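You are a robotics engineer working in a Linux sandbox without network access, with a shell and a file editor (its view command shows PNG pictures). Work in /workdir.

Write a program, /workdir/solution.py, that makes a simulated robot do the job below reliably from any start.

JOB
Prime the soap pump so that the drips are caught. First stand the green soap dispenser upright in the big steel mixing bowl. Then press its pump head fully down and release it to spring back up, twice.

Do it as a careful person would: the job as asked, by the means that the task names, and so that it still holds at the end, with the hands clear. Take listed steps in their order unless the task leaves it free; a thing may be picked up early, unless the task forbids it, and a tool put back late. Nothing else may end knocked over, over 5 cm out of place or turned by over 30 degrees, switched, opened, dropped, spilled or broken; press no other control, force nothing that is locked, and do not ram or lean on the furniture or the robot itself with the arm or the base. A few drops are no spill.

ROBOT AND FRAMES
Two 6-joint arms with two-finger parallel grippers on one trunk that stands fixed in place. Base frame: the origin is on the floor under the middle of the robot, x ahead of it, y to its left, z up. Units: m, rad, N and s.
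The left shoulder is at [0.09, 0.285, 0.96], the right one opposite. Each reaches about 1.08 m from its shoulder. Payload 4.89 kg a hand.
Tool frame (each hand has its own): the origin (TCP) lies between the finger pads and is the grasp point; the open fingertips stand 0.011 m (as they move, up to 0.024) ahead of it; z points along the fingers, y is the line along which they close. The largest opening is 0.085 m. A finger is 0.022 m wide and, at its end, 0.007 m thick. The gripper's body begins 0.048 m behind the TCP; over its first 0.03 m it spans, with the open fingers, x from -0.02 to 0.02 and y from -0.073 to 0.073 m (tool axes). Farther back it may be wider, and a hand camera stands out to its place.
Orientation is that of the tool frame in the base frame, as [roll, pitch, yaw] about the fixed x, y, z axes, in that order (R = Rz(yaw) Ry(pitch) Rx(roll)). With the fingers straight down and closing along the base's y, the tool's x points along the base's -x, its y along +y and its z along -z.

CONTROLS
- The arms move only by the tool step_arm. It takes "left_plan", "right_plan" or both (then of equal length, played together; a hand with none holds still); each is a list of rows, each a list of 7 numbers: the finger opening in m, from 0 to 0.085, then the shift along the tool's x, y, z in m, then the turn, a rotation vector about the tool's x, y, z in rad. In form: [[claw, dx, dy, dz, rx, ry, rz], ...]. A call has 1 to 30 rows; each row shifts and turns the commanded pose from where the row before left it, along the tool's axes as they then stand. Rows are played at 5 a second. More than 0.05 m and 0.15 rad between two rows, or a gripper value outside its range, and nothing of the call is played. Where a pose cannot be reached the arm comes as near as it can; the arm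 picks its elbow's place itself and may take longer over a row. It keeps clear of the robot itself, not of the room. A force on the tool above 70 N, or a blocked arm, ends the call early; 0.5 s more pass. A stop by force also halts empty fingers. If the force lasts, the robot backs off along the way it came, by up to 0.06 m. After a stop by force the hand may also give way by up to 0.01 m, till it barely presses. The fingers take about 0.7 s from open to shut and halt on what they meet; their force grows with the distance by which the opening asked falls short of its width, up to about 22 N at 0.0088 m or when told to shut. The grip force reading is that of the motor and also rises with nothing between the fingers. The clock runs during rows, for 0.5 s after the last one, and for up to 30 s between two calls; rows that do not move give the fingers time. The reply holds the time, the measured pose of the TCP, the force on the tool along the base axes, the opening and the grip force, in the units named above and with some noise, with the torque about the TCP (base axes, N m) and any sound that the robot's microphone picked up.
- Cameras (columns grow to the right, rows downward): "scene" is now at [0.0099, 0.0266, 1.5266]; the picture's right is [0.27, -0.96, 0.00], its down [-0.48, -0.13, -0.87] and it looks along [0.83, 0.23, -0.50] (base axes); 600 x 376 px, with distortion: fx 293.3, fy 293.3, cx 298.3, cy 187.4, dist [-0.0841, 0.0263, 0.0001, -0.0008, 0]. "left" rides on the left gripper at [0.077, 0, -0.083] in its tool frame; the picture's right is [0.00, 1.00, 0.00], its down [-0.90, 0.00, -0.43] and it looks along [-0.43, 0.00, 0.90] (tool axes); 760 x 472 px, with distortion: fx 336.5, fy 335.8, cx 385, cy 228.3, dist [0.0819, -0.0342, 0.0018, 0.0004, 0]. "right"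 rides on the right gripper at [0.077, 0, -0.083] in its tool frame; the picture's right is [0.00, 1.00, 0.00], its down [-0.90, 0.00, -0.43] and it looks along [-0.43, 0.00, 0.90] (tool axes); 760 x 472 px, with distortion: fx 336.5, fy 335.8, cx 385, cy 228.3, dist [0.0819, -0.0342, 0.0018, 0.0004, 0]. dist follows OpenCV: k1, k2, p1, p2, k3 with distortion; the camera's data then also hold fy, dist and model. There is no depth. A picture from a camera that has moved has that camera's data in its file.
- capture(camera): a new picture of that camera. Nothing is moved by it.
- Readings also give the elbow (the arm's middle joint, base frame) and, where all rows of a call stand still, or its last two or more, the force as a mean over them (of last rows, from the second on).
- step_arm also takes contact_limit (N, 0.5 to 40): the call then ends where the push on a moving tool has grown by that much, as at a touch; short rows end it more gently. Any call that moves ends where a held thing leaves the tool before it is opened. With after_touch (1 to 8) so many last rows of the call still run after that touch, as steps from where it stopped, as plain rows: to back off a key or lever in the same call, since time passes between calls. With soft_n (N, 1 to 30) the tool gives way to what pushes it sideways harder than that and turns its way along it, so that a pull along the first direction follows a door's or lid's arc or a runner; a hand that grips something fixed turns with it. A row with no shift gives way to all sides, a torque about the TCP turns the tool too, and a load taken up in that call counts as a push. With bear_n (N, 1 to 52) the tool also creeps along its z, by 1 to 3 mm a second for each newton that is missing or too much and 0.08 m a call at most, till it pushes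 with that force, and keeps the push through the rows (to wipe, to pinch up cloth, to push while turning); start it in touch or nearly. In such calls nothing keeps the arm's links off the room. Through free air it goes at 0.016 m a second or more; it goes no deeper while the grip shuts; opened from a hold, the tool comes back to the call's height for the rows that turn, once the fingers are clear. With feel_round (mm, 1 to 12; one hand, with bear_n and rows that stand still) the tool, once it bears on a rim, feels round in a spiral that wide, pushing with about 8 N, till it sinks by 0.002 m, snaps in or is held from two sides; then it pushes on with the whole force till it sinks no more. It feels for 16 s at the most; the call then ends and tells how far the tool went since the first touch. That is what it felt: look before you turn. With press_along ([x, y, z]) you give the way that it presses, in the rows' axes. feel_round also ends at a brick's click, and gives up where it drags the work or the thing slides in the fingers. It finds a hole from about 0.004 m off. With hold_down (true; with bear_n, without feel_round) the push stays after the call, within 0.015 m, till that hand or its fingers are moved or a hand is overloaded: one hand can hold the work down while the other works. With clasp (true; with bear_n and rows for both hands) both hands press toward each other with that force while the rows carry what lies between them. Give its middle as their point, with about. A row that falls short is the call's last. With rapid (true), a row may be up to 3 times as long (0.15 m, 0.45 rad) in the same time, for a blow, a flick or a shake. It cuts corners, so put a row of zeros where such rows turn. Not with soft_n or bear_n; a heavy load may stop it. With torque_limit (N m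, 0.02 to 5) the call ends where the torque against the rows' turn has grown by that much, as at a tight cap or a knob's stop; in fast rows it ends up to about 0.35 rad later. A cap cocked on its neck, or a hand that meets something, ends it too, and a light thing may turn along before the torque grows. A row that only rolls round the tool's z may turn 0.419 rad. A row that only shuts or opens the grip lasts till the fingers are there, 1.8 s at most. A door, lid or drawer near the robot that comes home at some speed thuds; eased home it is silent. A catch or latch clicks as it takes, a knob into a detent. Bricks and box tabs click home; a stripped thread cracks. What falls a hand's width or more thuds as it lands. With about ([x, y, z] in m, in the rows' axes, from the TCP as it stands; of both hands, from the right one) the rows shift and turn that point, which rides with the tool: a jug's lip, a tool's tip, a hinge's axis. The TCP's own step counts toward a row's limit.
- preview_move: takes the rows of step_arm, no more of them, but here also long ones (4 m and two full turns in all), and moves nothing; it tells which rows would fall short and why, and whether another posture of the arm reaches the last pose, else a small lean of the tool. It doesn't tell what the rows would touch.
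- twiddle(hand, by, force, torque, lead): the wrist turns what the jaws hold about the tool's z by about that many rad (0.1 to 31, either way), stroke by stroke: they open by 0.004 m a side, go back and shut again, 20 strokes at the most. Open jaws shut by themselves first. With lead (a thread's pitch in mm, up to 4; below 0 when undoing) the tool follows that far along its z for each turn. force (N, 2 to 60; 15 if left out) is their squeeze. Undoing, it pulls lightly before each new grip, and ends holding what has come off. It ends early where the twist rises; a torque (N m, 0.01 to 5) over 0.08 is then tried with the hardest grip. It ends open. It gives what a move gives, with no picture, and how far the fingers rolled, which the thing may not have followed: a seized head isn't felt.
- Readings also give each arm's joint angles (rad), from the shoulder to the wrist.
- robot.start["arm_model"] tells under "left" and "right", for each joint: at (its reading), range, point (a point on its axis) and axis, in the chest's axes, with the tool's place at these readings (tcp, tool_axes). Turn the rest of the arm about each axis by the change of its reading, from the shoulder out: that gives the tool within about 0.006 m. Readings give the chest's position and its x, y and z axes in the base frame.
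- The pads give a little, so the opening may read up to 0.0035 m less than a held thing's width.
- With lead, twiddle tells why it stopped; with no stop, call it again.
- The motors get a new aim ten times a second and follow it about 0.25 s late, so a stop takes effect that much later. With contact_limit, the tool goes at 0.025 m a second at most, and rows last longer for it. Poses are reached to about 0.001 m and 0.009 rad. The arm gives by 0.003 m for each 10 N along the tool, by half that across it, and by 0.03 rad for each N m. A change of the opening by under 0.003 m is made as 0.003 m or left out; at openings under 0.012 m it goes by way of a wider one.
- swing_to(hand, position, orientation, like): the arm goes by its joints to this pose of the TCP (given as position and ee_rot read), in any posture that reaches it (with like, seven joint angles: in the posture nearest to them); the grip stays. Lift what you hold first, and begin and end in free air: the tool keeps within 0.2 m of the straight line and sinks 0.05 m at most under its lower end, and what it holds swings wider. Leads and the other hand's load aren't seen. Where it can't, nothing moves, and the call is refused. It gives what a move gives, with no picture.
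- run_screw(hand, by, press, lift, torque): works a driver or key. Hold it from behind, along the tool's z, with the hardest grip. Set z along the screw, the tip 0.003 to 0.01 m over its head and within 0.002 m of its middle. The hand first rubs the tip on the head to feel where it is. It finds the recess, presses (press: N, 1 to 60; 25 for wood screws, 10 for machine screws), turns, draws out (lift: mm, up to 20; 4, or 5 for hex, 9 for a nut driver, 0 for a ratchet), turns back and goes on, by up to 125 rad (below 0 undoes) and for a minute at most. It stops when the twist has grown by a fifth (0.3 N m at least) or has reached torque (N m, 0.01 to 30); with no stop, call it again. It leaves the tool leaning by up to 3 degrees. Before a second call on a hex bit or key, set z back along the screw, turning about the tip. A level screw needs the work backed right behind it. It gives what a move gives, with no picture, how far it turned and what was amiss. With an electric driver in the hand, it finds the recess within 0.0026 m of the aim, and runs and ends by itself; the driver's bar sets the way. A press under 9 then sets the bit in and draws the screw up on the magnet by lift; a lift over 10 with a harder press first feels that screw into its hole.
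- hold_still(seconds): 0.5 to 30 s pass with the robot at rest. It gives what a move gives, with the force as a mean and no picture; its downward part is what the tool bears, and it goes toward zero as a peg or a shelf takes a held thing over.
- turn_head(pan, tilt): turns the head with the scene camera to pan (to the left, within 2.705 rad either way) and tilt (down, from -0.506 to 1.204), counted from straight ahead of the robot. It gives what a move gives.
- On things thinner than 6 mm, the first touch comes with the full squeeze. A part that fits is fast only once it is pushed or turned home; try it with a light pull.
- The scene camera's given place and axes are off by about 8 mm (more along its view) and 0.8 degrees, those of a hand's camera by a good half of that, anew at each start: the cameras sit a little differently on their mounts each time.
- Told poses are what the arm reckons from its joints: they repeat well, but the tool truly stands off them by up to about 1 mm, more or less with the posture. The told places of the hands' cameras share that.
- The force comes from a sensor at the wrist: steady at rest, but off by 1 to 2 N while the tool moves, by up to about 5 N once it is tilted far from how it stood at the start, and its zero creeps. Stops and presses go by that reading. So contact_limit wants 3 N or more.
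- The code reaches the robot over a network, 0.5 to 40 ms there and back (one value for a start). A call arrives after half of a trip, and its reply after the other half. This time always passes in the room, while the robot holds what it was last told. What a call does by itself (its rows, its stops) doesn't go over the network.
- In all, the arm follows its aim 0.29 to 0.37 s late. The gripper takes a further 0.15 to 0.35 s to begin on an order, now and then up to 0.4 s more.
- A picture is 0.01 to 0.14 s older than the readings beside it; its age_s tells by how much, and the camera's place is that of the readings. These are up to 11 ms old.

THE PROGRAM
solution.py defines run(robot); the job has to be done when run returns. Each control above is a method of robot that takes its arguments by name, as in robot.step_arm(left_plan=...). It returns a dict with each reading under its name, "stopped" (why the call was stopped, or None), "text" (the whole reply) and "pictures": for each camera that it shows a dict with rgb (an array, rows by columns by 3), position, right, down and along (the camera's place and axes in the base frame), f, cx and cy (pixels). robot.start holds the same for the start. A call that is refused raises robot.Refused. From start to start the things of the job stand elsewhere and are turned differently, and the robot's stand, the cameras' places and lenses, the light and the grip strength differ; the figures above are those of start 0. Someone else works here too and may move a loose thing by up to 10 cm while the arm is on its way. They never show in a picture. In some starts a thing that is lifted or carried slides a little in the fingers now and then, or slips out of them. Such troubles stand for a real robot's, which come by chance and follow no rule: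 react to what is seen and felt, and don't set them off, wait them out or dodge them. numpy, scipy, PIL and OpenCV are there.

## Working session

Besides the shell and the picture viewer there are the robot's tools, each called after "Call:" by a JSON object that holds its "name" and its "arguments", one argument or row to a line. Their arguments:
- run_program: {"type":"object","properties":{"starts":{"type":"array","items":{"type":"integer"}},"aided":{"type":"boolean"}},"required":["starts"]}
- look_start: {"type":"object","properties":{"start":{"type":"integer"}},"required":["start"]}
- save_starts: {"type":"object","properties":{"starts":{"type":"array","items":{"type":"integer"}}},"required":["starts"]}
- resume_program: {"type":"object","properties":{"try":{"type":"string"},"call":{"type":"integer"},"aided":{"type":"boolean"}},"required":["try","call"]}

Start 0 reads:
t: 0.0
left_position: [0.5948, 0.4011, 1.1098]
left_ee_rot: [-3.141, 0.0, -3.141]
left_ft_force: [0.0, 0.0, 0.0]
left_moment: [0.0, 0.0, 0.0]
left_opening: 0.0851
left_grip_force: 0.1
left_joint angles: [-0.218, 0.065, 0.0, 1.588, 1.653, 1.571, -0.218]
left_elbow: [0.0879, 0.4191, 1.3838]
right_position: [0.5298, -0.1829, 1.1778]
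right_ee_rot: [3.142, 0.0, -3.142]
right_ft_force: [0.0, 0.0, 0.0]
right_moment: [0.0, 0.0, 0.0]
right_opening: 0.0851
right_grip_force: 0.0
right_joint angles: [0.209, 0.044, 0.0, 1.438, 1.482, 1.571, 0.209]
right_elbow: [0.0761, -0.4091, 1.385]
chest position: [0.0, 0.0, 0.96]
chest axes: [[1.0, 0.0, 0.0], [0.0, 1.0, 0.0], [0.0, 0.0, 1.0]]
head pan, tilt: [0.271, 0.522]
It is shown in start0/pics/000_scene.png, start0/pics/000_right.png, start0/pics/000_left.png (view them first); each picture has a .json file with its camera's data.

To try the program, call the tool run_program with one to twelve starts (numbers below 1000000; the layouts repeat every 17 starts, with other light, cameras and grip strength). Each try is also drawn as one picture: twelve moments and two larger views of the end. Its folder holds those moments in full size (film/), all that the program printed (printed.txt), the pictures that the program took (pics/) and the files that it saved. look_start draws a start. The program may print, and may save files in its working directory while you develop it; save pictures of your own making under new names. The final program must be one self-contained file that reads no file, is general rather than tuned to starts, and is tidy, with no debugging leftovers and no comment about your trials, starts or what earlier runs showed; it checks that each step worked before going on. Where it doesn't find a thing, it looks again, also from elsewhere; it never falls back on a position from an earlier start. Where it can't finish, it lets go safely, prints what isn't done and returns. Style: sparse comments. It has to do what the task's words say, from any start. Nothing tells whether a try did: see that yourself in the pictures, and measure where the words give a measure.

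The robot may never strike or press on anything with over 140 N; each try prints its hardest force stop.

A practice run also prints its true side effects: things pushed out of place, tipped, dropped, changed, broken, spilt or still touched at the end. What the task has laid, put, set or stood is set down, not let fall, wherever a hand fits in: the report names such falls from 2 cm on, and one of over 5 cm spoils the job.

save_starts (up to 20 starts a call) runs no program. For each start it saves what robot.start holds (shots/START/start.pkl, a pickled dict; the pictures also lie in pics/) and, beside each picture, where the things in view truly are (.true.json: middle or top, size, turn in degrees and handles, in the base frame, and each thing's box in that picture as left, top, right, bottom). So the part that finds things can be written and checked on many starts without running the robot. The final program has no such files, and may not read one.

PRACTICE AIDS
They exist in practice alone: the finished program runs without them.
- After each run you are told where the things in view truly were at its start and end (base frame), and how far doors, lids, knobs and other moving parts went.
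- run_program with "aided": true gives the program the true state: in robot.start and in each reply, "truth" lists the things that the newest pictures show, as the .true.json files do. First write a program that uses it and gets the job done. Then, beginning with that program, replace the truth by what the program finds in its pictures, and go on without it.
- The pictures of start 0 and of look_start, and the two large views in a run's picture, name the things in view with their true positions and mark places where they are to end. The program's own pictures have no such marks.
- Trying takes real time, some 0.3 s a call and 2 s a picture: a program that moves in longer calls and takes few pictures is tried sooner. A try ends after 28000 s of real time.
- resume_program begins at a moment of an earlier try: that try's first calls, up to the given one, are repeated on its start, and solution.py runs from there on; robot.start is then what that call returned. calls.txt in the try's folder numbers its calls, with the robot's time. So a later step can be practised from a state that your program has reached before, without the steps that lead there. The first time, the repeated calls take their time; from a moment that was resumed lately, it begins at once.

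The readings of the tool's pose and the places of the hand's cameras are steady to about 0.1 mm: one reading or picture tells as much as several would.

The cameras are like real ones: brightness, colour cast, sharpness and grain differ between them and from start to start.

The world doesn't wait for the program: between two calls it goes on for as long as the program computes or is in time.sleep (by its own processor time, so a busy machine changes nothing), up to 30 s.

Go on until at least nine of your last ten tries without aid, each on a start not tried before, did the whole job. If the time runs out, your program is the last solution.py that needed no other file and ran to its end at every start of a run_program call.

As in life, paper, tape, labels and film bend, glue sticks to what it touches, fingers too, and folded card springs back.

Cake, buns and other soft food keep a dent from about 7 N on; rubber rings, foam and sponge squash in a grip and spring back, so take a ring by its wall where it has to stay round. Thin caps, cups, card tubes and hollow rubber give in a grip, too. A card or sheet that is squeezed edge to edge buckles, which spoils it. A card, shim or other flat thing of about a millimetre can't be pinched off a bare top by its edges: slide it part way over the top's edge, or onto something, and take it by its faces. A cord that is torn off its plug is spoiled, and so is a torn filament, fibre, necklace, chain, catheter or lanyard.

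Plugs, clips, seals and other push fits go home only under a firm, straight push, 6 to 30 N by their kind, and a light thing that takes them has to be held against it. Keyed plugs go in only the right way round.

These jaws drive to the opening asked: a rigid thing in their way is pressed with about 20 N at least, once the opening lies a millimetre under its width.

```bash
cd /workdir; ls -laR . | head -50; cat start0/pics/*.json
```

```text
.:
total 16
drwxr-xr-x  4 agent agent 4096 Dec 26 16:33 .
drwxr-xr-x 22 root  root  4096 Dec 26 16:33 ..
drwxr-xr-x  2 agent agent 4096 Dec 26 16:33 pics
drwxr-xr-x  3 agent agent 4096 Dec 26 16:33 start0

./pics:
total 8
drwxr-xr-x 2 agent agent 4096 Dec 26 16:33 .
drwxr-xr-x 4 agent agent 4096 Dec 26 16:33 ..

./start0:
total 12
drwxr-xr-x 3 agent agent 4096 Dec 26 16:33 .
drwxr-xr-x 4 agent agent 4096 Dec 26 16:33 ..
drwxr-xr-x 2 agent agent 4096 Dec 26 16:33 pics

./start0/pics:
total 1216
drwxr-xr-x 2 agent agent   4096 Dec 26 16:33 .
drwxr-xr-x 3 agent agent   4096 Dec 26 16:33 ..
-rw-r--r-- 1 agent agent    270 Jan  1  1970 000_left.json
-rw-r--r-- 1 agent agent 433846 Jan  1  1970 000_left.png
-rw-r--r-- 1 agent agent    275 Jan  1  1970 000_right.json
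-rw-r--r-- 1 agent agent 486770 Jan  1  1970 000_right.png
-rw-r--r-- 1 agent agent    276 Jan  1  1970 000_scene.json
-rw-r--r-- 1 agent agent 299248 Jan  1  1970 000_scene.png
{"position": [0.518, 0.4014, 1.1933], "right": [0.0005, 1.0, 0.0012], "down": [0.902, -0.0009, 0.4318], "along": [0.4318, 0.0009, -0.902], "f": 336.5, "cx": 385.0, "cy": 228.3, "fy": 335.8, "dist": [0.0819, -0.0342, 0.0018, 0.0004, 0], "model": "radial", "age_s": 0.017}{"position": [0.4528, -0.1829, 1.2624], "right": [-0.0001, 1.0, 0.0016], "down": [0.9019, -0.0005, 0.4319], "along": [0.4319, 0.0015, -0.9019], "f": 336.5, "cx": 385.0, "cy": 228.3, "fy": 335.8, "dist": [0.0819, -0.0342, 0.0018, 0.0004, 0], "model": "radial", "age_s": 0.019}{"position": [0.0099, 0.0266, 1.5266], "right": [0.2678, -0.9635, 0.0], "down": [-0.4807, -0.1336, -0.8666], "along": [0.835, 0.2321, -0.4989], "f": 293.3, "cx": 298.3, "cy": 187.4, "fy": 293.3, "dist": [-0.0841, 0.0263, 0.0001, -0.0008, 0], "model": "radial", "age_s": 0.051}
```

View /workdir/start0/pics/000_scene.png

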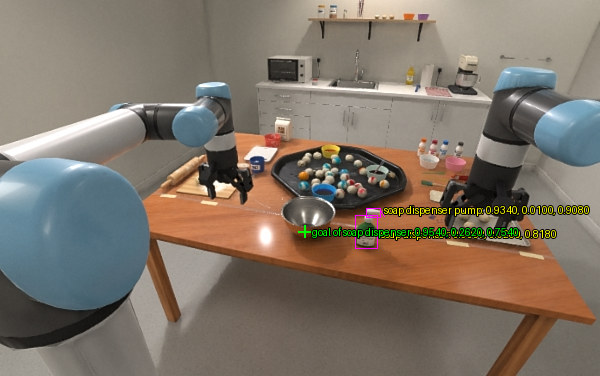

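View /workdir/start0/pics/000_right.png

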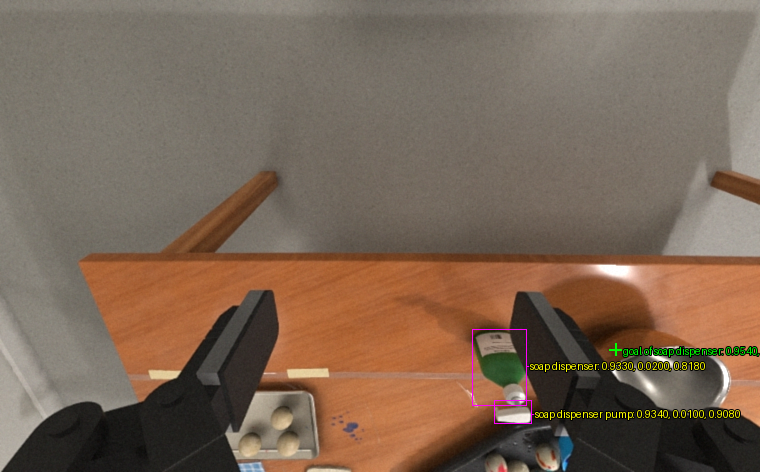

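View /workdir/start0/pics/000_left.png

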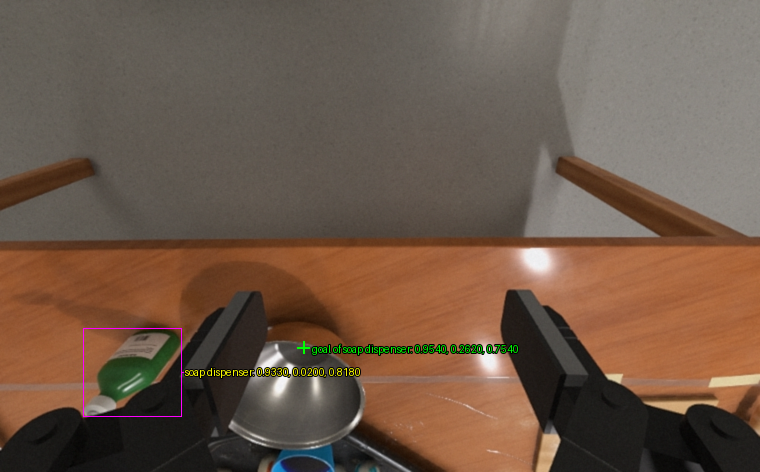

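Call:
{"name": "save_starts", "arguments": {
  "starts": [0,1,2,3,4,5,6,7,8,9,10,11,12,13,14,15,16]
}}

```text
shots/0: start.pkl, pics/000_scene.true.json, pics/000_right.true.json, pics/000_left.true.json
shots/1: start.pkl, pics/000_scene.true.json, pics/000_right.true.json, pics/000_left.true.json
shots/2: start.pkl, pics/000_scene.true.json, pics/000_right.true.json, pics/000_left.true.json
shots/3: start.pkl, pics/000_scene.true.json, pics/000_right.true.json, pics/000_left.true.json
shots/4: start.pkl, pics/000_scene.true.json, pics/000_right.true.json, pics/000_left.true.json
shots/5: start.pkl, pics/000_scene.true.json, pics/000_right.true.json, pics/000_left.true.json
shots/6: start.pkl, pics/000_scene.true.json, pics/000_right.true.json, pics/000_left.true.json
shots/7: start.pkl, pics/000_scene.true.json, pics/000_right.true.json, pics/000_left.true.json
shots/8: start.pkl, pics/000_scene.true.json, pics/000_right.true.json, pics/000_left.true.json
shots/9: start.pkl, pics/000_scene.true.json, pics/000_right.true.json, pics/000_left.true.json
shots/10: start.pkl, pics/000_scene.true.json, pics/000_right.true.json, pics/000_left.true.json
shots/11: start.pkl, pics/000_scene.true.json, pics/000_right.true.json, pics/000_left.true.json
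shots/12: start.pkl, pics/000_scene.true.json, pics/000_right.true.json, pics/000_left.true.json
shots/13: start.pkl, pics/000_scene.true.json, pics/000_right.true.json, pics/000_left.true.json
shots/14: start.pkl, pics/000_scene.true.json, pics/000_right.true.json, pics/000_left.true.json
shots/15: start.pkl, pics/000_scene.true.json, pics/000_right.true.json, pics/000_left.true.json
shots/16: start.pkl, pics/000_scene.true.json, pics/000_right.true.json, pics/000_left.true.json
```

```bash
cd /workdir; ls -R shots | head -40; cat shots/0/pics/*.true.json; nproc; free -g; python3 -c "import cv2,scipy,numpy;print(cv2.__version__,scipy.__version__,numpy.__version__)"; pip list 2>/dev/null | head -50
```

```text
shots:
0
1
10
11
12
13
14
15
16
2
3
4
5
6
7
8
9

shots/0:
pics
start.pkl

shots/0/pics:
000_left.json
000_left.png
000_left.true.json
000_right.json
000_right.png
000_right.true.json
000_scene.json
000_scene.png
000_scene.true.json

shots/1:
pics
start.pkl

shots/1/pics:
000_left.json
{"time_s": 0.0, "things": [{"name": "soap dispenser", "centre": [0.933, 0.02, 0.818], "size": [0.078, 0.05, 0.137], "yaw": 95.0, "tilt": 0, "foot_top_z": [0.75, 0.887], "box": [83, 328, 181, 416]}, {"name": "mixing bowl", "top": [0.954, 0.262, 0.754], "size": [0.075, 0.075], "yaw": 98.0}, {"name": "soap dispenser pump", "centre": [0.934, 0.01, 0.908], "handles": [[0.933, 0.02, 0.915]], "moves": "slides", "axis": [0.0, 0.0, -1.0], "now": -0.0, "shut_open": [0.0, 0.013]}]}{"time_s": 0.0, "things": [{"name": "soap dispenser", "centre": [0.933, 0.02, 0.818], "size": [0.078, 0.05, 0.137], "yaw": 95.0, "tilt": 0, "foot_top_z": [0.75, 0.887], "box": [472, 329, 526, 405]}, {"name": "mixing bowl", "top": [0.954, 0.262, 0.754], "size": [0.075, 0.075], "yaw": 98.0}, {"name": "soap dispenser pump",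 "centre": [0.934, 0.01, 0.908], "handles": [[0.933, 0.02, 0.915]], "moves": "slides", "axis": [0.0, 0.0, -1.0], "now": -0.0, "shut_open": [0.0, 0.013], "box": [494, 400, 531, 423]}]}{"time_s": 0.0, "things": [{"name": "soap dispenser", "centre": [0.933, 0.02, 0.818], "size": [0.078, 0.05, 0.137], "yaw": 95.0, "tilt": 0, "foot_top_z": [0.75, 0.887], "box": [355, 215, 377, 248]}, {"name": "mixing bowl", "top": [0.954, 0.262, 0.754], "size": [0.075, 0.075], "yaw": 98.0}, {"name": "soap dispenser pump", "centre": [0.934, 0.01, 0.908], "handles": [[0.933, 0.02, 0.915]], "moves": "slides", "axis": [0.0, 0.0, -1.0], "now": -0.0, "shut_open": [0.0, 0.013], "box": [366, 208, 380, 217]}]}2
               total        used        free      shared  buff/cache   available
Mem:               3           0           3           0           0           3
Swap:              0           0           0
4.12.0 1.16.1 2.3.5
```

```bash
cd /workdir; cat > show.py <<'E'
import pickle,json,numpy as np
from PIL import Image
for s in range(17):
    d=pickle.load(open(f'shots/{s}/start.pkl','rb'))
    if s==0:
        for k,v in d.items():
            if k!='pictures': print(k,v)
        print({k:(v if k!='rgb' else v.shape) for k,v in d['pictures']['scene'].items()})
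    t=json.load(open(f'shots/{s}/pics/000_scene.true.json'))
    print(s,d['left_position'],d['right_position'],d.get('head pan, tilt'), d['chest position'])
    for th in t['things']: print('   ',th)
for g in range(3):
    im=Image.new('RGB',(1800,752))
    for i in range(6):
        s=g*6+i
        if s<17: im.paste(Image.open(f'shots/{s}/pics/000_scene.png'),((i%3)*600,(i//3)*376))
    im.save(f'm{g}.png')
E
python3 show.py
```

```text
stopped None
text t: 0.0
left_position: [0.5948, 0.4011, 1.1098]
left_ee_rot: [-3.141, 0.0, -3.141]
left_ft_force: [0.0, 0.0, 0.0]
left_moment: [0.0, 0.0, 0.0]
left_opening: 0.0851
left_grip_force: 0.1
left_joint angles: [-0.218, 0.065, 0.0, 1.588, 1.653, 1.571, -0.218]
left_elbow: [0.0879, 0.4191, 1.3838]
right_position: [0.5298, -0.1829, 1.1778]
right_ee_rot: [3.142, 0.0, -3.142]
right_ft_force: [0.0, 0.0, 0.0]
right_moment: [0.0, 0.0, 0.0]
right_opening: 0.0851
right_grip_force: 0.0
right_joint angles: [0.209, 0.044, 0.0, 1.438, 1.482, 1.571, 0.209]
right_elbow: [0.0761, -0.4091, 1.385]
chest position: [0.0, 0.0, 0.96]
chest axes: [[1.0, 0.0, 0.0], [0.0, 1.0, 0.0], [0.0, 0.0, 1.0]]
head pan, tilt: [0.271, 0.522]
t 0.0
left_position [0.5948, 0.4011, 1.1098]
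left_ee_rot [-3.141, 0.0, -3.141]
left_ft_force [0.0, 0.0, 0.0]
left_moment [0.0, 0.0, 0.0]
left_opening 0.0851
left_grip_force 0.1
left_joint angles [-0.218, 0.065, 0.0, 1.588, 1.653, 1.571, -0.218]
left_elbow [0.0879, 0.4191, 1.3838]
right_position [0.5298, -0.1829, 1.1778]
right_ee_rot [3.142, 0.0, -3.142]
right_ft_force [0.0, 0.0, 0.0]
right_moment [0.0, 0.0, 0.0]
right_opening 0.0851
right_grip_force 0.0
right_joint angles [0.209, 0.044, 0.0, 1.438, 1.482, 1.571, 0.209]
right_elbow [0.0761, -0.4091, 1.385]
chest position [0.0, 0.0, 0.96]
chest axes [[1.0, 0.0, 0.0], [0.0, 1.0, 0.0], [0.0, 0.0, 1.0]]
head pan, tilt [0.271, 0.522]
arm_model {'left': {'at': [-0.21799, 0.0644, 0.0, 1.58877, 1.65318, 1.57062, -0.21834], 'range': [[-2.96706, 2.96706], [-1.65806, 1.95477], [0.0, 0.0], [0.03491, 2.86234], [-1.15192, 4.76475], [-2.96706, 2.96706], [-3.05433, 3.05433]], 'point': [[0.06, 0.42, 0.0], [0.0898, 0.2853, 0.0], [0.0898, 0.2853, 0.0], [0.0882, 0.4191, 0.4241], [0.4696, 0.5036, 0.3919], [0.4971, 0.3796, 0.3919], [0.5947, 0.4012, 0.2919]], 'axis': [[0.0, 0.0, -1.0], [-0.2163, 0.9763, 0.0], [0.0, 0.0, 0.0], [-0.2163, 0.9763, 0.0], [0.2163, -0.9763, 0.0], [0.9763, 0.2163, 0.0], [0.0, 0.0002, 1.0]], 'slides': [False, False, False, False, False, False, False], 'tcp': [0.5947, 0.4012, 0.1498], 'tool_axes': [[-1.0, 0.0003, 0.0], [0.0003, 1.0, -0.0002], [0.0, -0.0002, -1.0]]}, 'right': {'at': [0.20961, 0.04311, 0.0, 1.43745, 1.48091, 1.57027, 0.20961], 'range': [[-2.96706, 2.96706], [-1.65806, 1.95477], [0.0, 0.0], [0.03491, 2.86234], [-1.15192, 4.76475], [-2.96706, 2.96706], [-3.05433, 3.05433]], 'point': [[0.06, -0.42, 0.0], [0.0313, -0.285, 0.0], [0.0313, -0.285, 0.0], [0.0765, -0.4093, 0.4246], [0.4584, -0.3281, 0.4599], [0.4319, -0.2039, 0.4599], [0.5298, -0.183, 0.3599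]], 'axis': [[0.0, 0.0, 1.0], [-0.2081, 0.9781, 0.0], [0.0, 0.0, 0.0], [-0.2081, 0.9781, 0.0], [0.2081, -0.9781, 0.0], [-0.9781, -0.2081, -0.0003], [0.0002, 0.0006, -1.0]], 'slides': [False, False, False, False, False, False, False], 'tcp': [0.5298, -0.1829, 0.2179], 'tool_axes': [[-1.0, -0.0001, -0.0002], [-0.0001, 1.0, 0.0006], [0.0002, 0.0006, -1.0]]}}
{'position': array([0.0099, 0.0266, 1.5266]), 'right': array([ 0.2678, -0.9635,  0.    ]), 'down': array([-0.4807, -0.1336, -0.8666]), 'along': array([ 0.835 ,  0.2321, -0.4989]), 'f': 293.3, 'cx': 298.3, 'cy': 187.4, 'fy': 293.3, 'dist': array([-0.0841,  0.0263,  0.0001, -0.0008,  0.    ]), 'model': 'radial', 'age_s': 0.051, 'rgb': (376, 600, 3)}
0 [0.5948, 0.4011, 1.1098] [0.5298, -0.1829, 1.1778] [0.271, 0.522] [0.0, 0.0, 0.96]
    {'name': 'soap dispenser', 'centre': [0.933, 0.02, 0.818], 'size': [0.078, 0.05, 0.137], 'yaw': 95.0, 'tilt': 0, 'foot_top_z': [0.75, 0.887], 'box': [355, 215, 377, 248]}
    {'name': 'mixing bowl', 'top': [0.954, 0.262, 0.754], 'size': [0.075, 0.075], 'yaw': 98.0}
    {'name': 'soap dispenser pump', 'centre': [0.934, 0.01, 0.908], 'handles': [[0.933, 0.02, 0.915]], 'moves': 'slides', 'axis': [0.0, 0.0, -1.0], 'now': -0.0, 'shut_open': [0.0, 0.013], 'box': [366, 208, 380, 217]}
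1 [0.6216, 0.3198, 1.1141] [0.4458, -0.1623, 1.2062] [0.119, 0.873] [0.0, 0.0002, 0.9599]
    {'name': 'soap dispenser', 'centre': [0.78, -0.118, 0.818], 'size': [0.078, 0.05, 0.137], 'yaw': 178.0, 'tilt': 0, 'foot_top_z': [0.75, 0.887], 'box': [344, 135, 360, 170]}
    {'name': 'mixing bowl', 'top': [0.845, 0.3, 0.754], 'size': [0.075, 0.075], 'yaw': 93.0}
    {'name': 'soap dispenser pump', 'centre': [0.79, -0.118, 0.908], 'handles': [[0.78, -0.118, 0.915]], 'moves': 'slides', 'axis': [0.0, 0.0, -1.0], 'now': -0.0, 'shut_open': [0.0, 0.013], 'box': [353, 124, 360, 137]}
    {'name': 'steel mixing bowl', 'centre': [0.845, 0.3, 0.802], 'size': [0.22, 0.217, 0.105], 'yaw': 93.0, 'tilt': 0, 'foot_top_z': [0.75, 0.855], 'box': [219, 109, 275, 152]}
2 [0.5064, 0.2409, 1.1723] [0.5301, -0.1811, 1.1864] [-0.009, 0.75] [0.0, 0.0001, 0.9599]
    {'name': 'soap dispenser', 'centre': [0.947, -0.163, 0.818], 'size': [0.078, 0.05, 0.137], 'yaw': -131.0, 'tilt': 0, 'foot_top_z': [0.75, 0.887], 'box': [322, 140, 340, 170]}
    {'name': 'mixing bowl', 'top': [0.854, 0.288, 0.754], 'size': [0.075, 0.075], 'yaw': -50.0}
    {'name': 'soap dispenser pump', 'centre': [0.953, -0.156, 0.908], 'handles': [[0.947, -0.163, 0.915]], 'moves': 'slides', 'axis': [0.0, 0.0, -1.0], 'now': -0.0, 'shut_open': [0.0, 0.013], 'box': [325, 131, 336, 141]}
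3 [0.5409, 0.148, 1.1148] [0.5109, -0.3333, 1.0991] [0.194, 0.651] [-0.0001, 0.0001, 0.9599]
    {'name': 'soap dispenser', 'centre': [0.935, -0.263, 0.818], 'size': [0.078, 0.05, 0.137], 'yaw': -157.0, 'tilt': 0, 'foot_top_z': [0.75, 0.887], 'box': [414, 178, 437, 216]}
    {'name': 'mixing bowl', 'top': [0.849, 0.26, 0.754], 'size': [0.075, 0.075], 'yaw': -44.0}
    {'name': 'soap dispenser pump', 'centre': [0.944, -0.259, 0.908], 'handles': [[0.935, -0.263, 0.915]], 'moves': 'slides', 'axis': [0.0, 0.0, -1.0], 'now': -0.0, 'shut_open': [0.0, 0.013], 'box': [427, 167, 439, 180]}
4 [0.5061, 0.2409, 1.1526] [0.5182, -0.2129, 1.202] [0.138, 0.679] [0.0001, -0.0, 0.9599]
    {'name': 'soap dispenser', 'centre': [0.807, -0.103, 0.818], 'size': [0.078, 0.05, 0.137], 'yaw': 24.0, 'tilt': 0, 'foot_top_z': [0.75, 0.887], 'box': [353, 183, 371, 219]}
    {'name': 'mixing bowl', 'top': [0.879, 0.364, 0.754], 'size': [0.075, 0.075], 'yaw': -90.0}
    {'name': 'soap dispenser pump', 'centre': [0.798, -0.107, 0.908], 'handles': [[0.807, -0.103, 0.915]], 'moves': 'slides', 'axis': [0.0, 0.0, -1.0], 'now': -0.0, 'shut_open': [0.0, 0.013], 'box': [362, 176, 372, 189]}
5 [0.5348, 0.1682, 1.1476] [0.6222, -0.3312, 1.1429] [0.094, 0.768] [0.0, 0.0, 0.9601]
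    {'name': 'soap dispenser', 'centre': [0.9, -0.282, 0.818], 'size': [0.078, 0.05, 0.137], 'yaw': 0.0, 'tilt': 0, 'foot_top_z': [0.75, 0.887], 'box': [382, 143, 400, 177]}
    {'name': 'mixing bowl', 'top': [0.787, 0.188, 0.754], 'size': [0.075, 0.075], 'yaw': 10.0}
    {'name': 'soap dispenser pump', 'centre': [0.89, -0.282, 0.908], 'handles': [[0.9, -0.282, 0.915]], 'moves': 'slides', 'axis': [0.0, 0.0, -1.0], 'now': -0.0, 'shut_open': [0.0, 0.013], 'box': [394, 136, 401, 147]}
    {'name': 'steel mixing bowl', 'centre': [0.787, 0.188, 0.802], 'size': [0.22, 0.217, 0.105], 'yaw': 10.0, 'tilt': 0, 'foot_top_z': [0.75, 0.855], 'box': [240, 145, 300, 193]}
6 [0.4637, 0.1008, 1.1762] [0.4959, -0.2617, 1.168] [-0.246, 0.611] [0.0001, 0.0001, 0.96]
    {'name': 'soap dispenser', 'centre': [0.904, -0.273, 0.818], 'size': [0.078, 0.05, 0.137], 'yaw': -126.0, 'tilt': 0, 'foot_top_z': [0.75, 0.887], 'box': [295, 181, 316, 216]}
    {'name': 'mixing bowl', 'top': [0.832, 0.287, 0.754], 'size': [0.075, 0.075], 'yaw': -54.0}
    {'name': 'soap dispenser pump', 'centre': [0.91, -0.265, 0.908], 'handles': [[0.904, -0.273, 0.915]], 'moves': 'slides', 'axis': [0.0, 0.0, -1.0], 'now': -0.0, 'shut_open': [0.0, 0.013], 'box': [296, 174, 310, 183]}
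7 [0.555, 0.2335, 1.1683] [0.511, -0.2314, 1.1626] [-0.175, 0.894] [-0.0002, -0.0001, 0.9601]
    {'name': 'soap dispenser', 'centre': [0.831, -0.059, 0.818], 'size': [0.078, 0.05, 0.137], 'yaw': -74.0, 'tilt': 0, 'foot_top_z': [0.75, 0.887], 'box': [262, 112, 283, 147]}
    {'name': 'mixing bowl', 'top': [0.813, 0.208, 0.754], 'size': [0.075, 0.075], 'yaw': 77.0}
    {'name': 'soap dispenser pump', 'centre': [0.828, -0.05, 0.908], 'handles': [[0.831, -0.059, 0.915]], 'moves': 'slides', 'axis': [0.0, 0.0, -1.0], 'now': -0.0, 'shut_open': [0.0, 0.013], 'box': [260, 105, 274, 114]}
8 [0.463, 0.104, 1.1753] [0.548, -0.3652, 1.1698] [-0.11, 0.56] [-0.0, -0.0, 0.9601]
    {'name': 'soap dispenser', 'centre': [0.892, -0.326, 0.818], 'size': [0.078, 0.05, 0.137], 'yaw': 149.0, 'tilt': 0, 'foot_top_z': [0.75, 0.887], 'box': [347, 205, 364, 242]}
    {'name': 'mixing bowl', 'top': [0.859, 0.155, 0.754], 'size': [0.075, 0.075], 'yaw': 90.0}
    {'name': 'soap dispenser pump', 'centre': [0.9, -0.331, 0.908], 'handles': [[0.892, -0.326, 0.915]], 'moves': 'slides', 'axis': [0.0, 0.0, -1.0], 'now': -0.0, 'shut_open': [0.0, 0.013], 'box': [355, 193, 363, 206]}
9 [0.5223, 0.2034, 1.1376] [0.5318, -0.1772, 1.143] [0.089, 0.646] [0.0, -0.0002, 0.96]
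    {'name': 'soap dispenser', 'centre': [0.952, -0.156, 0.818], 'size': [0.078, 0.05, 0.137], 'yaw': 81.0, 'tilt': 0, 'foot_top_z': [0.75, 0.887], 'box': [353, 173, 377, 211]}
    {'name': 'soap dispenser pump', 'centre': [0.95, -0.166, 0.908], 'handles': [[0.952, -0.156, 0.915]], 'moves': 'slides', 'axis': [0.0, 0.0, -1.0], 'now': -0.0, 'shut_open': [0.0, 0.013], 'box': [366, 165, 382, 174]}
10 [0.5444, 0.1337, 1.138] [0.595, -0.3563, 1.0972] [0.026, 0.627] [0.0, 0.0001, 0.9601]
    {'name': 'soap dispenser', 'centre': [0.784, -0.188, 0.818], 'size': [0.078, 0.05, 0.137], 'yaw': 72.0, 'tilt': 0, 'foot_top_z': [0.75, 0.887], 'box': [340, 205, 361, 236]}
    {'name': 'mixing bowl', 'top': [0.847, 0.221, 0.754], 'size': [0.075, 0.075], 'yaw': 6.0}
    {'name': 'soap dispenser pump', 'centre': [0.781, -0.197, 0.908], 'handles': [[0.784, -0.188, 0.915]], 'moves': 'slides', 'axis': [0.0, 0.0, -1.0], 'now': -0.0, 'shut_open': [0.0, 0.013], 'box': [351, 199, 365, 206]}
11 [0.5455, 0.1282, 1.1097] [0.6301, -0.2849, 1.134] [-0.222, 0.506] [0.0001, 0.0001, 0.9601]
    {'name': 'soap dispenser', 'centre': [0.837, -0.257, 0.818], 'size': [0.078, 0.05, 0.137], 'yaw': -163.0, 'tilt': 0, 'foot_top_z': [0.75, 0.887], 'box': [306, 228, 325, 267]}
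    {'name': 'mixing bowl', 'top': [0.854, 0.235, 0.754], 'size': [0.075, 0.075], 'yaw': -50.0}
    {'name': 'soap dispenser pump', 'centre': [0.846, -0.254, 0.908], 'handles': [[0.837, -0.257, 0.915]], 'moves': 'slides', 'axis': [0.0, 0.0, -1.0], 'now': -0.0, 'shut_open': [0.0, 0.013], 'box': [309, 217, 320, 230]}
    {'name': 'steel mixing bowl', 'centre': [0.854, 0.235, 0.802], 'size': [0.22, 0.217, 0.105], 'yaw': -50.0, 'tilt': 0, 'foot_top_z': [0.75, 0.855], 'box': [130, 232, 202, 289]}
12 [0.5494, 0.11, 1.1179] [0.4842, -0.282, 1.1657] [0.0, 0.731] [0.0001, 0.0001, 0.9599]
    {'name': 'soap dispenser', 'centre': [0.985, -0.262, 0.818], 'size': [0.078, 0.05, 0.137], 'yaw': -160.0, 'tilt': 0, 'foot_top_z': [0.75, 0.887], 'box': [356, 138, 373, 171]}
    {'name': 'mixing bowl', 'top': [0.881, 0.041, 0.754], 'size': [0.075, 0.075], 'yaw': 177.0}
    {'name': 'soap dispenser pump', 'centre': [0.994, -0.259, 0.908], 'handles': [[0.985, -0.262, 0.915]], 'moves': 'slides', 'axis': [0.0, 0.0, -1.0], 'now': -0.0, 'shut_open': [0.0, 0.013], 'box': [363, 128, 372, 139]}
13 [0.5544, 0.2932, 1.1736] [0.5278, -0.188, 1.1312] [-0.278, 0.473] [0.0, -0.0001, 0.9601]
    {'name': 'soap dispenser', 'centre': [0.941, -0.116, 0.818], 'size': [0.078, 0.05, 0.137], 'yaw': 11.0, 'tilt': 0, 'foot_top_z': [0.75, 0.887], 'box': [253, 224, 266, 254]}
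    {'name': 'mixing bowl', 'top': [0.817, 0.206, 0.754], 'size': [0.075, 0.075], 'yaw': 2.0}
    {'name': 'soap dispenser pump', 'centre': [0.931, -0.118, 0.908], 'handles': [[0.941, -0.116, 0.915]], 'moves': 'slides', 'axis': [0.0, 0.0, -1.0], 'now': -0.0, 'shut_open': [0.0, 0.013], 'box': [254, 217, 261, 226]}
14 [0.5448, 0.2519, 1.0975] [0.5399, -0.151, 1.1614] [-0.154, 0.513] [-0.0, -0.0001, 0.96]
    {'name': 'soap dispenser', 'centre': [0.792, -0.086, 0.818], 'size': [0.078, 0.05, 0.137], 'yaw': 93.0, 'tilt': 0, 'foot_top_z': [0.75, 0.887], 'box': [278, 235, 299, 269]}
    {'name': 'soap dispenser pump', 'centre': [0.793, -0.096, 0.908], 'handles': [[0.792, -0.086, 0.915]], 'moves': 'slides', 'axis': [0.0, 0.0, -1.0], 'now': -0.0, 'shut_open': [0.0, 0.013], 'box': [284, 228, 298, 237]}
15 [0.5686, 0.382, 1.1064] [0.4698, -0.067, 1.1732] [0.4, 0.817] [0.0002, 0.0002, 0.9601]
    {'name': 'soap dispenser', 'centre': [0.879, 0.055, 0.818], 'size': [0.078, 0.05, 0.137], 'yaw': 167.0, 'tilt': 0, 'foot_top_z': [0.75, 0.887], 'box': [379, 135, 400, 174]}
    {'name': 'mixing bowl', 'top': [0.842, 0.363, 0.754], 'size': [0.075, 0.075], 'yaw': 26.0}
    {'name': 'soap dispenser pump', 'centre': [0.889, 0.053, 0.908], 'handles': [[0.879, 0.055, 0.915]], 'moves': 'slides', 'axis': [0.0, 0.0, -1.0], 'now': -0.0, 'shut_open': [0.0, 0.013], 'box': [392, 125, 402, 138]}
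    {'name': 'steel mixing bowl', 'centre': [0.842, 0.363, 0.802], 'size': [0.22, 0.217, 0.105], 'yaw': 26.0, 'tilt': 0, 'foot_top_z': [0.75, 0.855], 'box': [275, 113, 336, 160]}
16 [0.5301, 0.181, 1.1693] [0.5058, -0.2412, 1.1934] [0.058, 0.764] [0.0, 0.0, 0.96]
    {'name': 'soap dispenser', 'centre': [0.754, -0.197, 0.818], 'size': [0.078, 0.05, 0.137], 'yaw': -97.0, 'tilt': 0, 'foot_top_z': [0.75, 0.887], 'box': [347, 170, 369, 200]}
    {'name': 'mixing bowl', 'top': [0.761, 0.255, 0.754], 'size': [0.075, 0.075], 'yaw': 10.0}
    {'name': 'soap dispenser pump', 'centre': [0.755, -0.187, 0.908], 'handles': [[0.754, -0.197, 0.915]], 'moves': 'slides', 'axis': [0.0, 0.0, -1.0], 'now': -0.0, 'shut_open': [0.0, 0.013], 'box': [353, 164, 366, 172]}
    {'name': 'steel mixing bowl', 'centre': [0.761, 0.255, 0.802], 'size': [0.22, 0.217, 0.105], 'yaw': 10.0, 'tilt': 0, 'foot_top_z': [0.75, 0.855], 'box': [223, 156, 277, 199]}
```

View /workdir/m0.png

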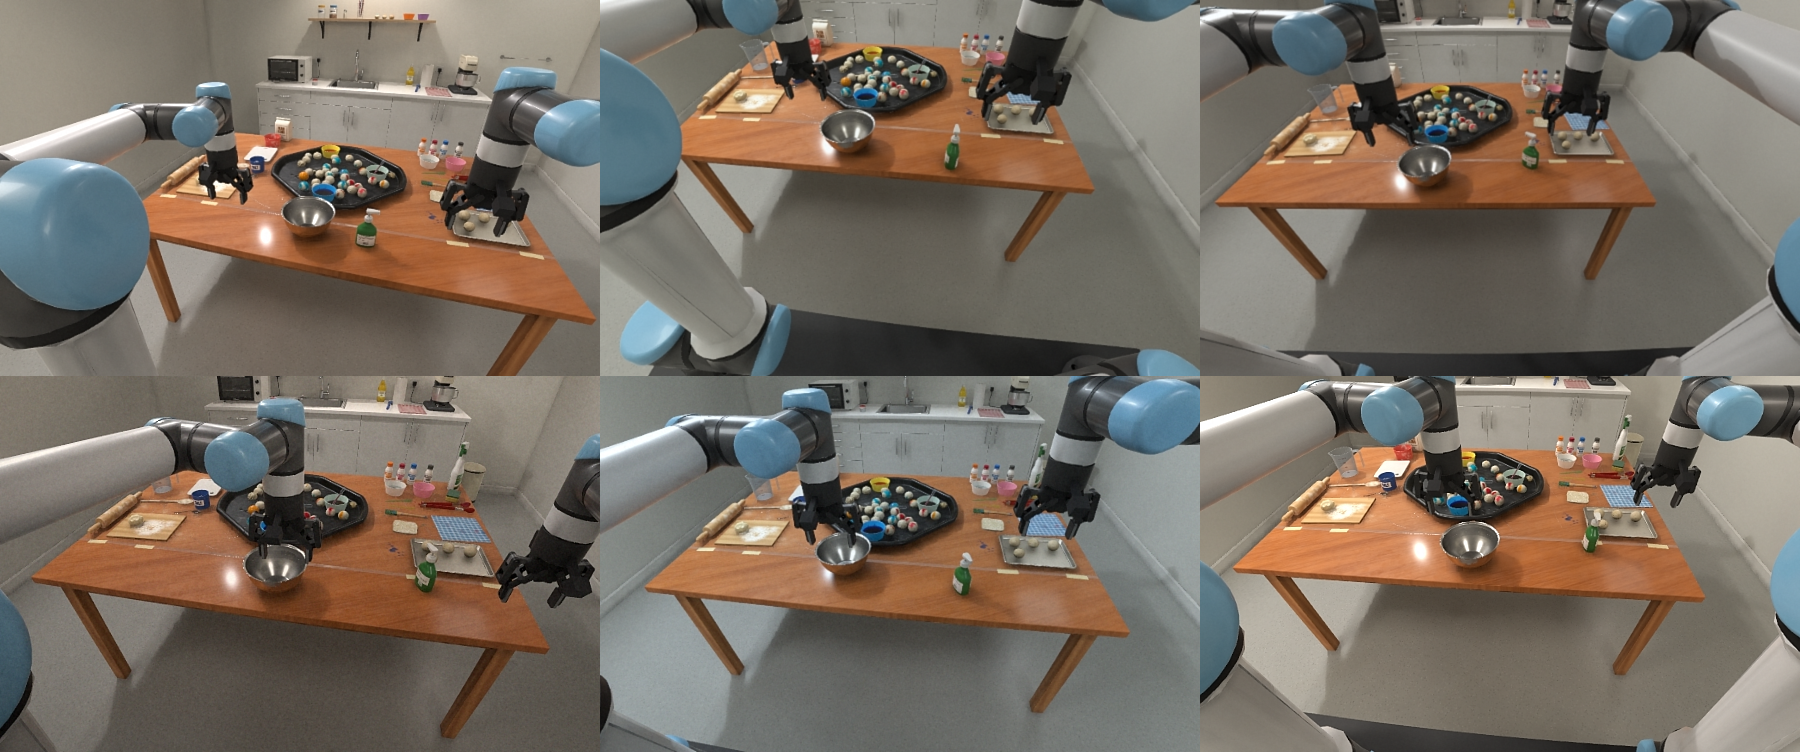

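View /workdir/m1.png

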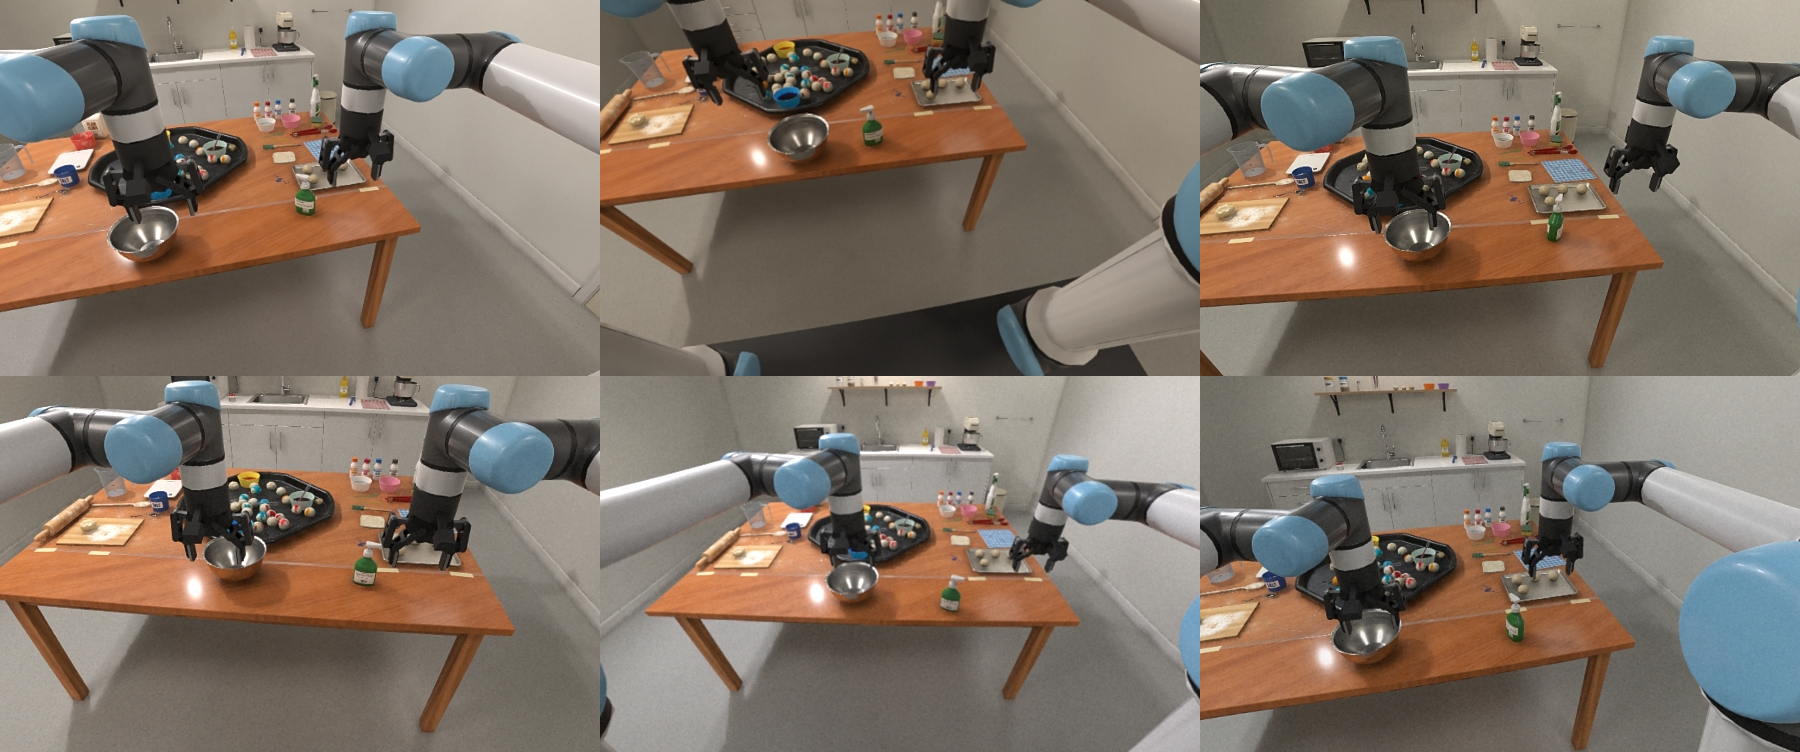

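View /workdir/m2.png

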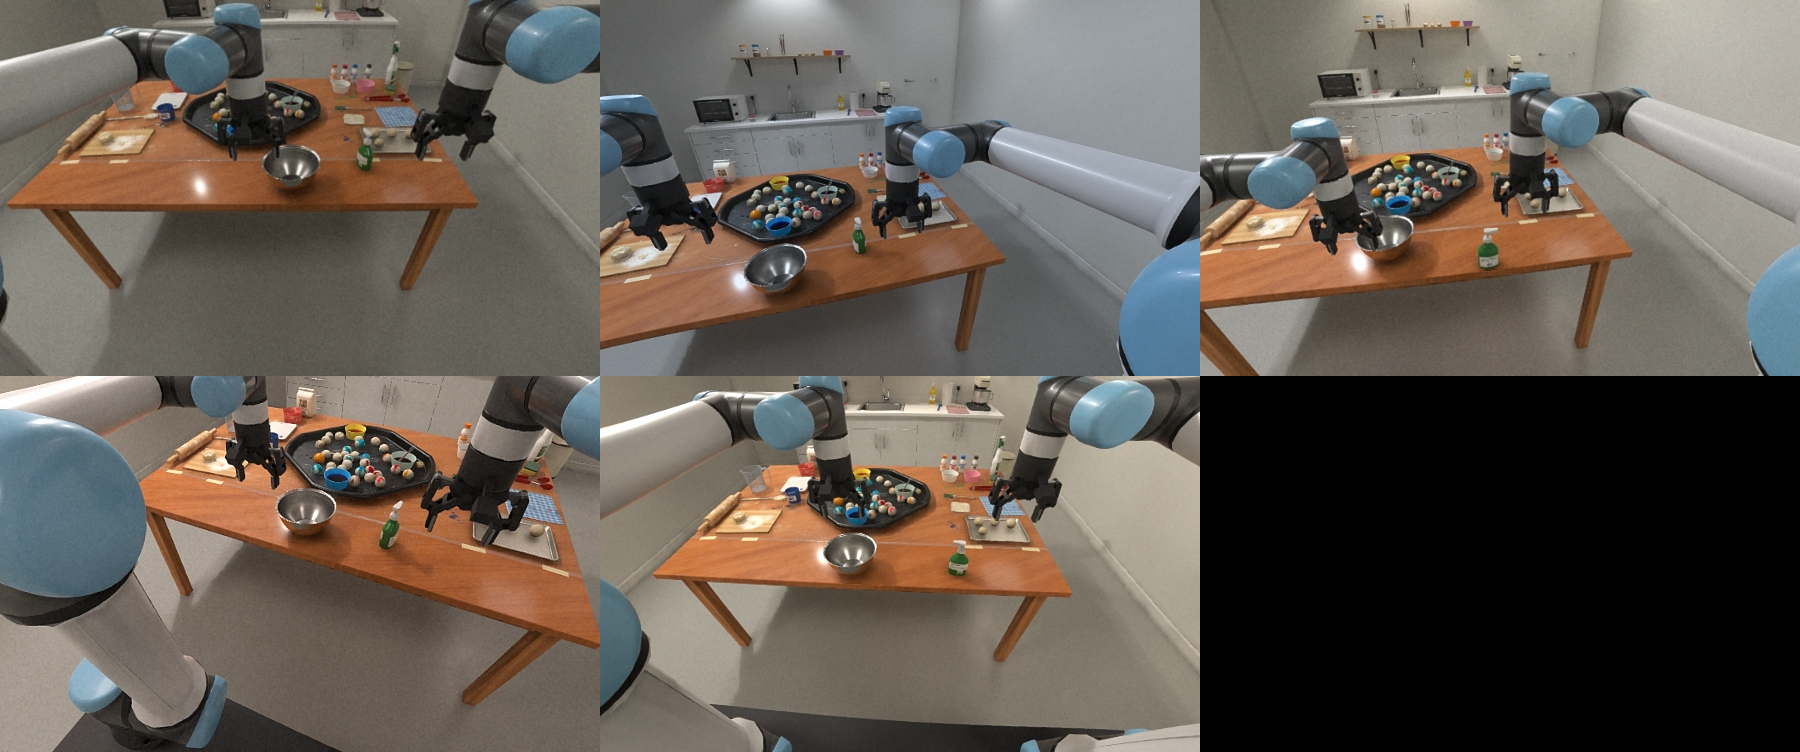

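```bash
cd /workdir; mkdir -p dev; cat > dev/base.py <<'E'
import numpy as np, cv2, pickle
from scipy.spatial.transform import Rotation as Rot

def pose(r, hand):
    return np.array(r[hand+'_position'],float), Rot.from_euler('xyz', r[hand+'_ee_rot']).as_matrix()
def tool_rot(heading, tilt):
    down=np.diag([-1.,1,-1])
    return Rot.from_euler('z',heading).as_matrix()@Rot.from_euler('y',-tilt).as_matrix()@down
def rows_to(p0,R0,p1,R1,claw,step=0.045,turn=0.13):
    rv=Rot.from_matrix(R0.T@R1).as_rotvec()
    n=max(1,int(np.ceil(np.linalg.norm(p1-p0)/step)),int(np.ceil(np.linalg.norm(rv)/turn)))
    rows=[];R=R0
    for i in range(n):
        rows.append([claw,*(R.T@(p1-p0)/n),*(rv/n)])
        R=R@Rot.from_rotvec(rv/n).as_matrix()
    return [[float(v) for v in r] for r in rows]
class B:
    def __init__(s,robot):
        s.robot=robot; s.r=robot.start; s.n=0
    def go(s,hand,p,R,claw=0.085,step=0.045,**kw):
        p0,R0=pose(s.r,hand)
        rows=rows_to(p0,R0,np.array(p,float),R,claw,step)
        for i in range(0,len(rows),30):
            s.r=s.robot.step_arm(**{hand+'_plan':rows[i:i+30]},**kw)
        p1,R1=pose(s.r,hand)
        print('go',hand,np.round(p,3),'err',np.round(p1-p,4),np.round(Rot.from_matrix(R1@R.T).as_rotvec(),3),s.r['stopped'],'F',s.r[hand+'_ft_force'],s.r[hand+'_opening'],list(s.r['pictures']))
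        return s.r
E
cat dev/base.py > solution.py; cat >> solution.py <<'E'
def run(robot):
    b=B(robot)
    T={t['name']:t for t in robot.start['truth']} if isinstance(robot.start['truth'],list) else None
    print(robot.start['truth'])
    c=np.array(T['soap dispenser']['centre']); c[2]=0.86
    for hd,tl,d in [(0.3,0.6,0.2),(0.3,0.6,0.10),(-0.5,0.6,0.10),(1.2,0.6,0.10),(0.3,0.2,0.12),(0.3,-0.3,0.12)]:
        R=tool_rot(hd,tl)
        p=c-R[:,2]*d
        r=b.go('right',p,R)
        r=robot.capture(camera='right')
    print(r['text'])
    print(r.keys())
    print(b.r['text'])
    r=robot.preview_move(right_plan=[[0.085,-0.5,0,0,0,0,0]])
    print(r)
E
```

```text
(no output)
```

Call:
{"name": "run_program", "arguments": {
  "starts": [16],
  "aided": true
}}

```text
start 16: the program ran to its end; ended at 12 s after 13 calls; force stops 0; side effects: none; picture: runs/002_start16/film.png
truly, at the start (base frame, m): soap dispenser middle [0.754, -0.197, 0.818], turned -97.0 degrees; mixing bowl top [0.761, 0.255, 0.754], turned 10.0 degrees; soap dispenser pump middle [0.755, -0.187, 0.908], slid to -0.0 (shut 0.0, open 0.013); steel mixing bowl middle [0.761, 0.255, 0.802], turned 10.0 degrees
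truly, at the end (base frame, m): soap dispenser middle [0.754, -0.197, 0.818], turned -97.0 degrees; mixing bowl top [0.761, 0.255, 0.754], turned 10.0 degrees; soap dispenser pump middle [0.755, -0.187, 0.908], slid to -0.0 (shut 0.0, open 0.013); damp dough ball middle [1.034, -0.36, 0.774], turned 120.0 degrees; damp dough ball middle [1.115, -0.355, 0.776], turned -90.0 degrees; steel mixing bowl middle [0.761, 0.255, 0.802], turned 10.0 degrees; baking tray middle [1.075, -0.44, 0.759], turned -90.0 degrees
truly, parts that move: soap dispenser pump slides from 0 (shut) to 13 (open) mm: -0 at the start, -0 to -0 on the way, -0 at the end
.204  0.978] err [ 0.0009  0.0002 -0.0008] [ 0.004  0.006 -0.005] None F [-0.5, -0.2, -0.4] 0.0851 []
go right [ 0.788 -0.187  0.975] err [-0.0004  0.0006  0.0005] [-0.005 -0.007  0.004] None F [0.1, -0.5, 0.2] 0.0851 []
taken
dict_keys(['stopped', 'text', 'taken', 'truth', 'pictures'])
t: 12.5
left_position: [0.5301, 0.1812, 1.1694]
left_ee_rot: [3.141, 0.0, -3.141]
left_ft_force: [-0.1, 0.1, -0.5]
left_moment: [-0.02, -0.02, 0.02]
left_opening: 0.0851
left_grip_force: 0.1
left_joint angles: [0.213, 0.044, 0.0, 1.459, 1.503, 1.571, 0.213]
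left_elbow: [0.0771, 0.409, 1.385]
right_position: [0.7875, -0.1859, 0.9751]
right_ee_rot: [-3.134, -0.295, -2.84]
right_ft_force: [0.1, -0.5, 0.2]
right_moment: [0.1, 0.01, -0.03]
right_opening: 0.0851
right_grip_force: 0.1
right_joint angles: [0.15, 0.913, 0.0, 0.618, 1.239, 1.621, -0.145]
right_elbow: [0.3908, -0.3621, 1.2201]
right joints allow a turn about the tool's z of: [3.142, -2.793]
chest position: [0.0001, 0.0001, 0.96]
chest axes: [[1.0, 0.0001, -0.0001], [-0.0001, 1.0, -0.0001], [0.0001, 0.0001, 1.0]]
head pan, tilt: [0.058, 0.764]
{'stopped': None, 'text': 'right hand would fall short: row 1 (row 1: joint 3 at its end (1 is at the shoulder); short by 0.451 m and 0.0 rad; no clear posture reaches the last pose from here)', 'right hand would fall short': 'row 1 (row 1: joint 3 at its end (1 is at the shoulder); short by 0.451 m and 0.0 rad; no clear posture reaches the last pose from here)', 'truth': [{'name': 'soap dispenser', 'centre': [0.754, -0.197, 0.818], 'size': [0.078, 0.05, 0.137], 'yaw': -97.0, 'tilt': 0, 'foot_top_z': [0.75, 0.887]}, {'name': 'mixing bowl', 'top': [0.761, 0.255, 0.754], 'size': [0.075, 0.075], 'yaw': 10.0}, {'name': 'soap dispenser pump', 'centre': [0.755, -0.187, 0.908], 'handles': [[0.754, -0.197, 0.915]], 'moves': 'slides', 'axis': [0.0, 0.0, -1.0], 'now': -0.0, 'shut_open': [0.0, 0.013]}, {'name': 'damp dough ball', 'centre': [1.034, -0.36, 0.774], 'size': [0.046, 0.045, 0.04], 'yaw': 120.0, 'tilt': 0, 'foot_top_z': [0.754, 0.794]}, {'name': 'damp dough ball', 'centre': [1.115, -0.355, 0.776], 'size': [0.049, 0.05, 0.044], 'yaw': -90.0, 'tilt': 0, 'foot_top_z': [0.754, 0.798]}, {'name': 'steel mixing bowl', 'centre': [0.761, 0.255, 0.802], 'size': [0.22, 0.217, 0.105], 'yaw': 10.0, 'tilt': 0, 'foot_top_z': [0.75, 0.855]}, {'name':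 'baking tray', 'centre': [1.075, -0.44, 0.759], 'size': [0.3, 0.22, 0.018], 'yaw': -90.0, 'tilt': 0, 'foot_top_z': [0.75, 0.768]}], 'pictures': {}}
```

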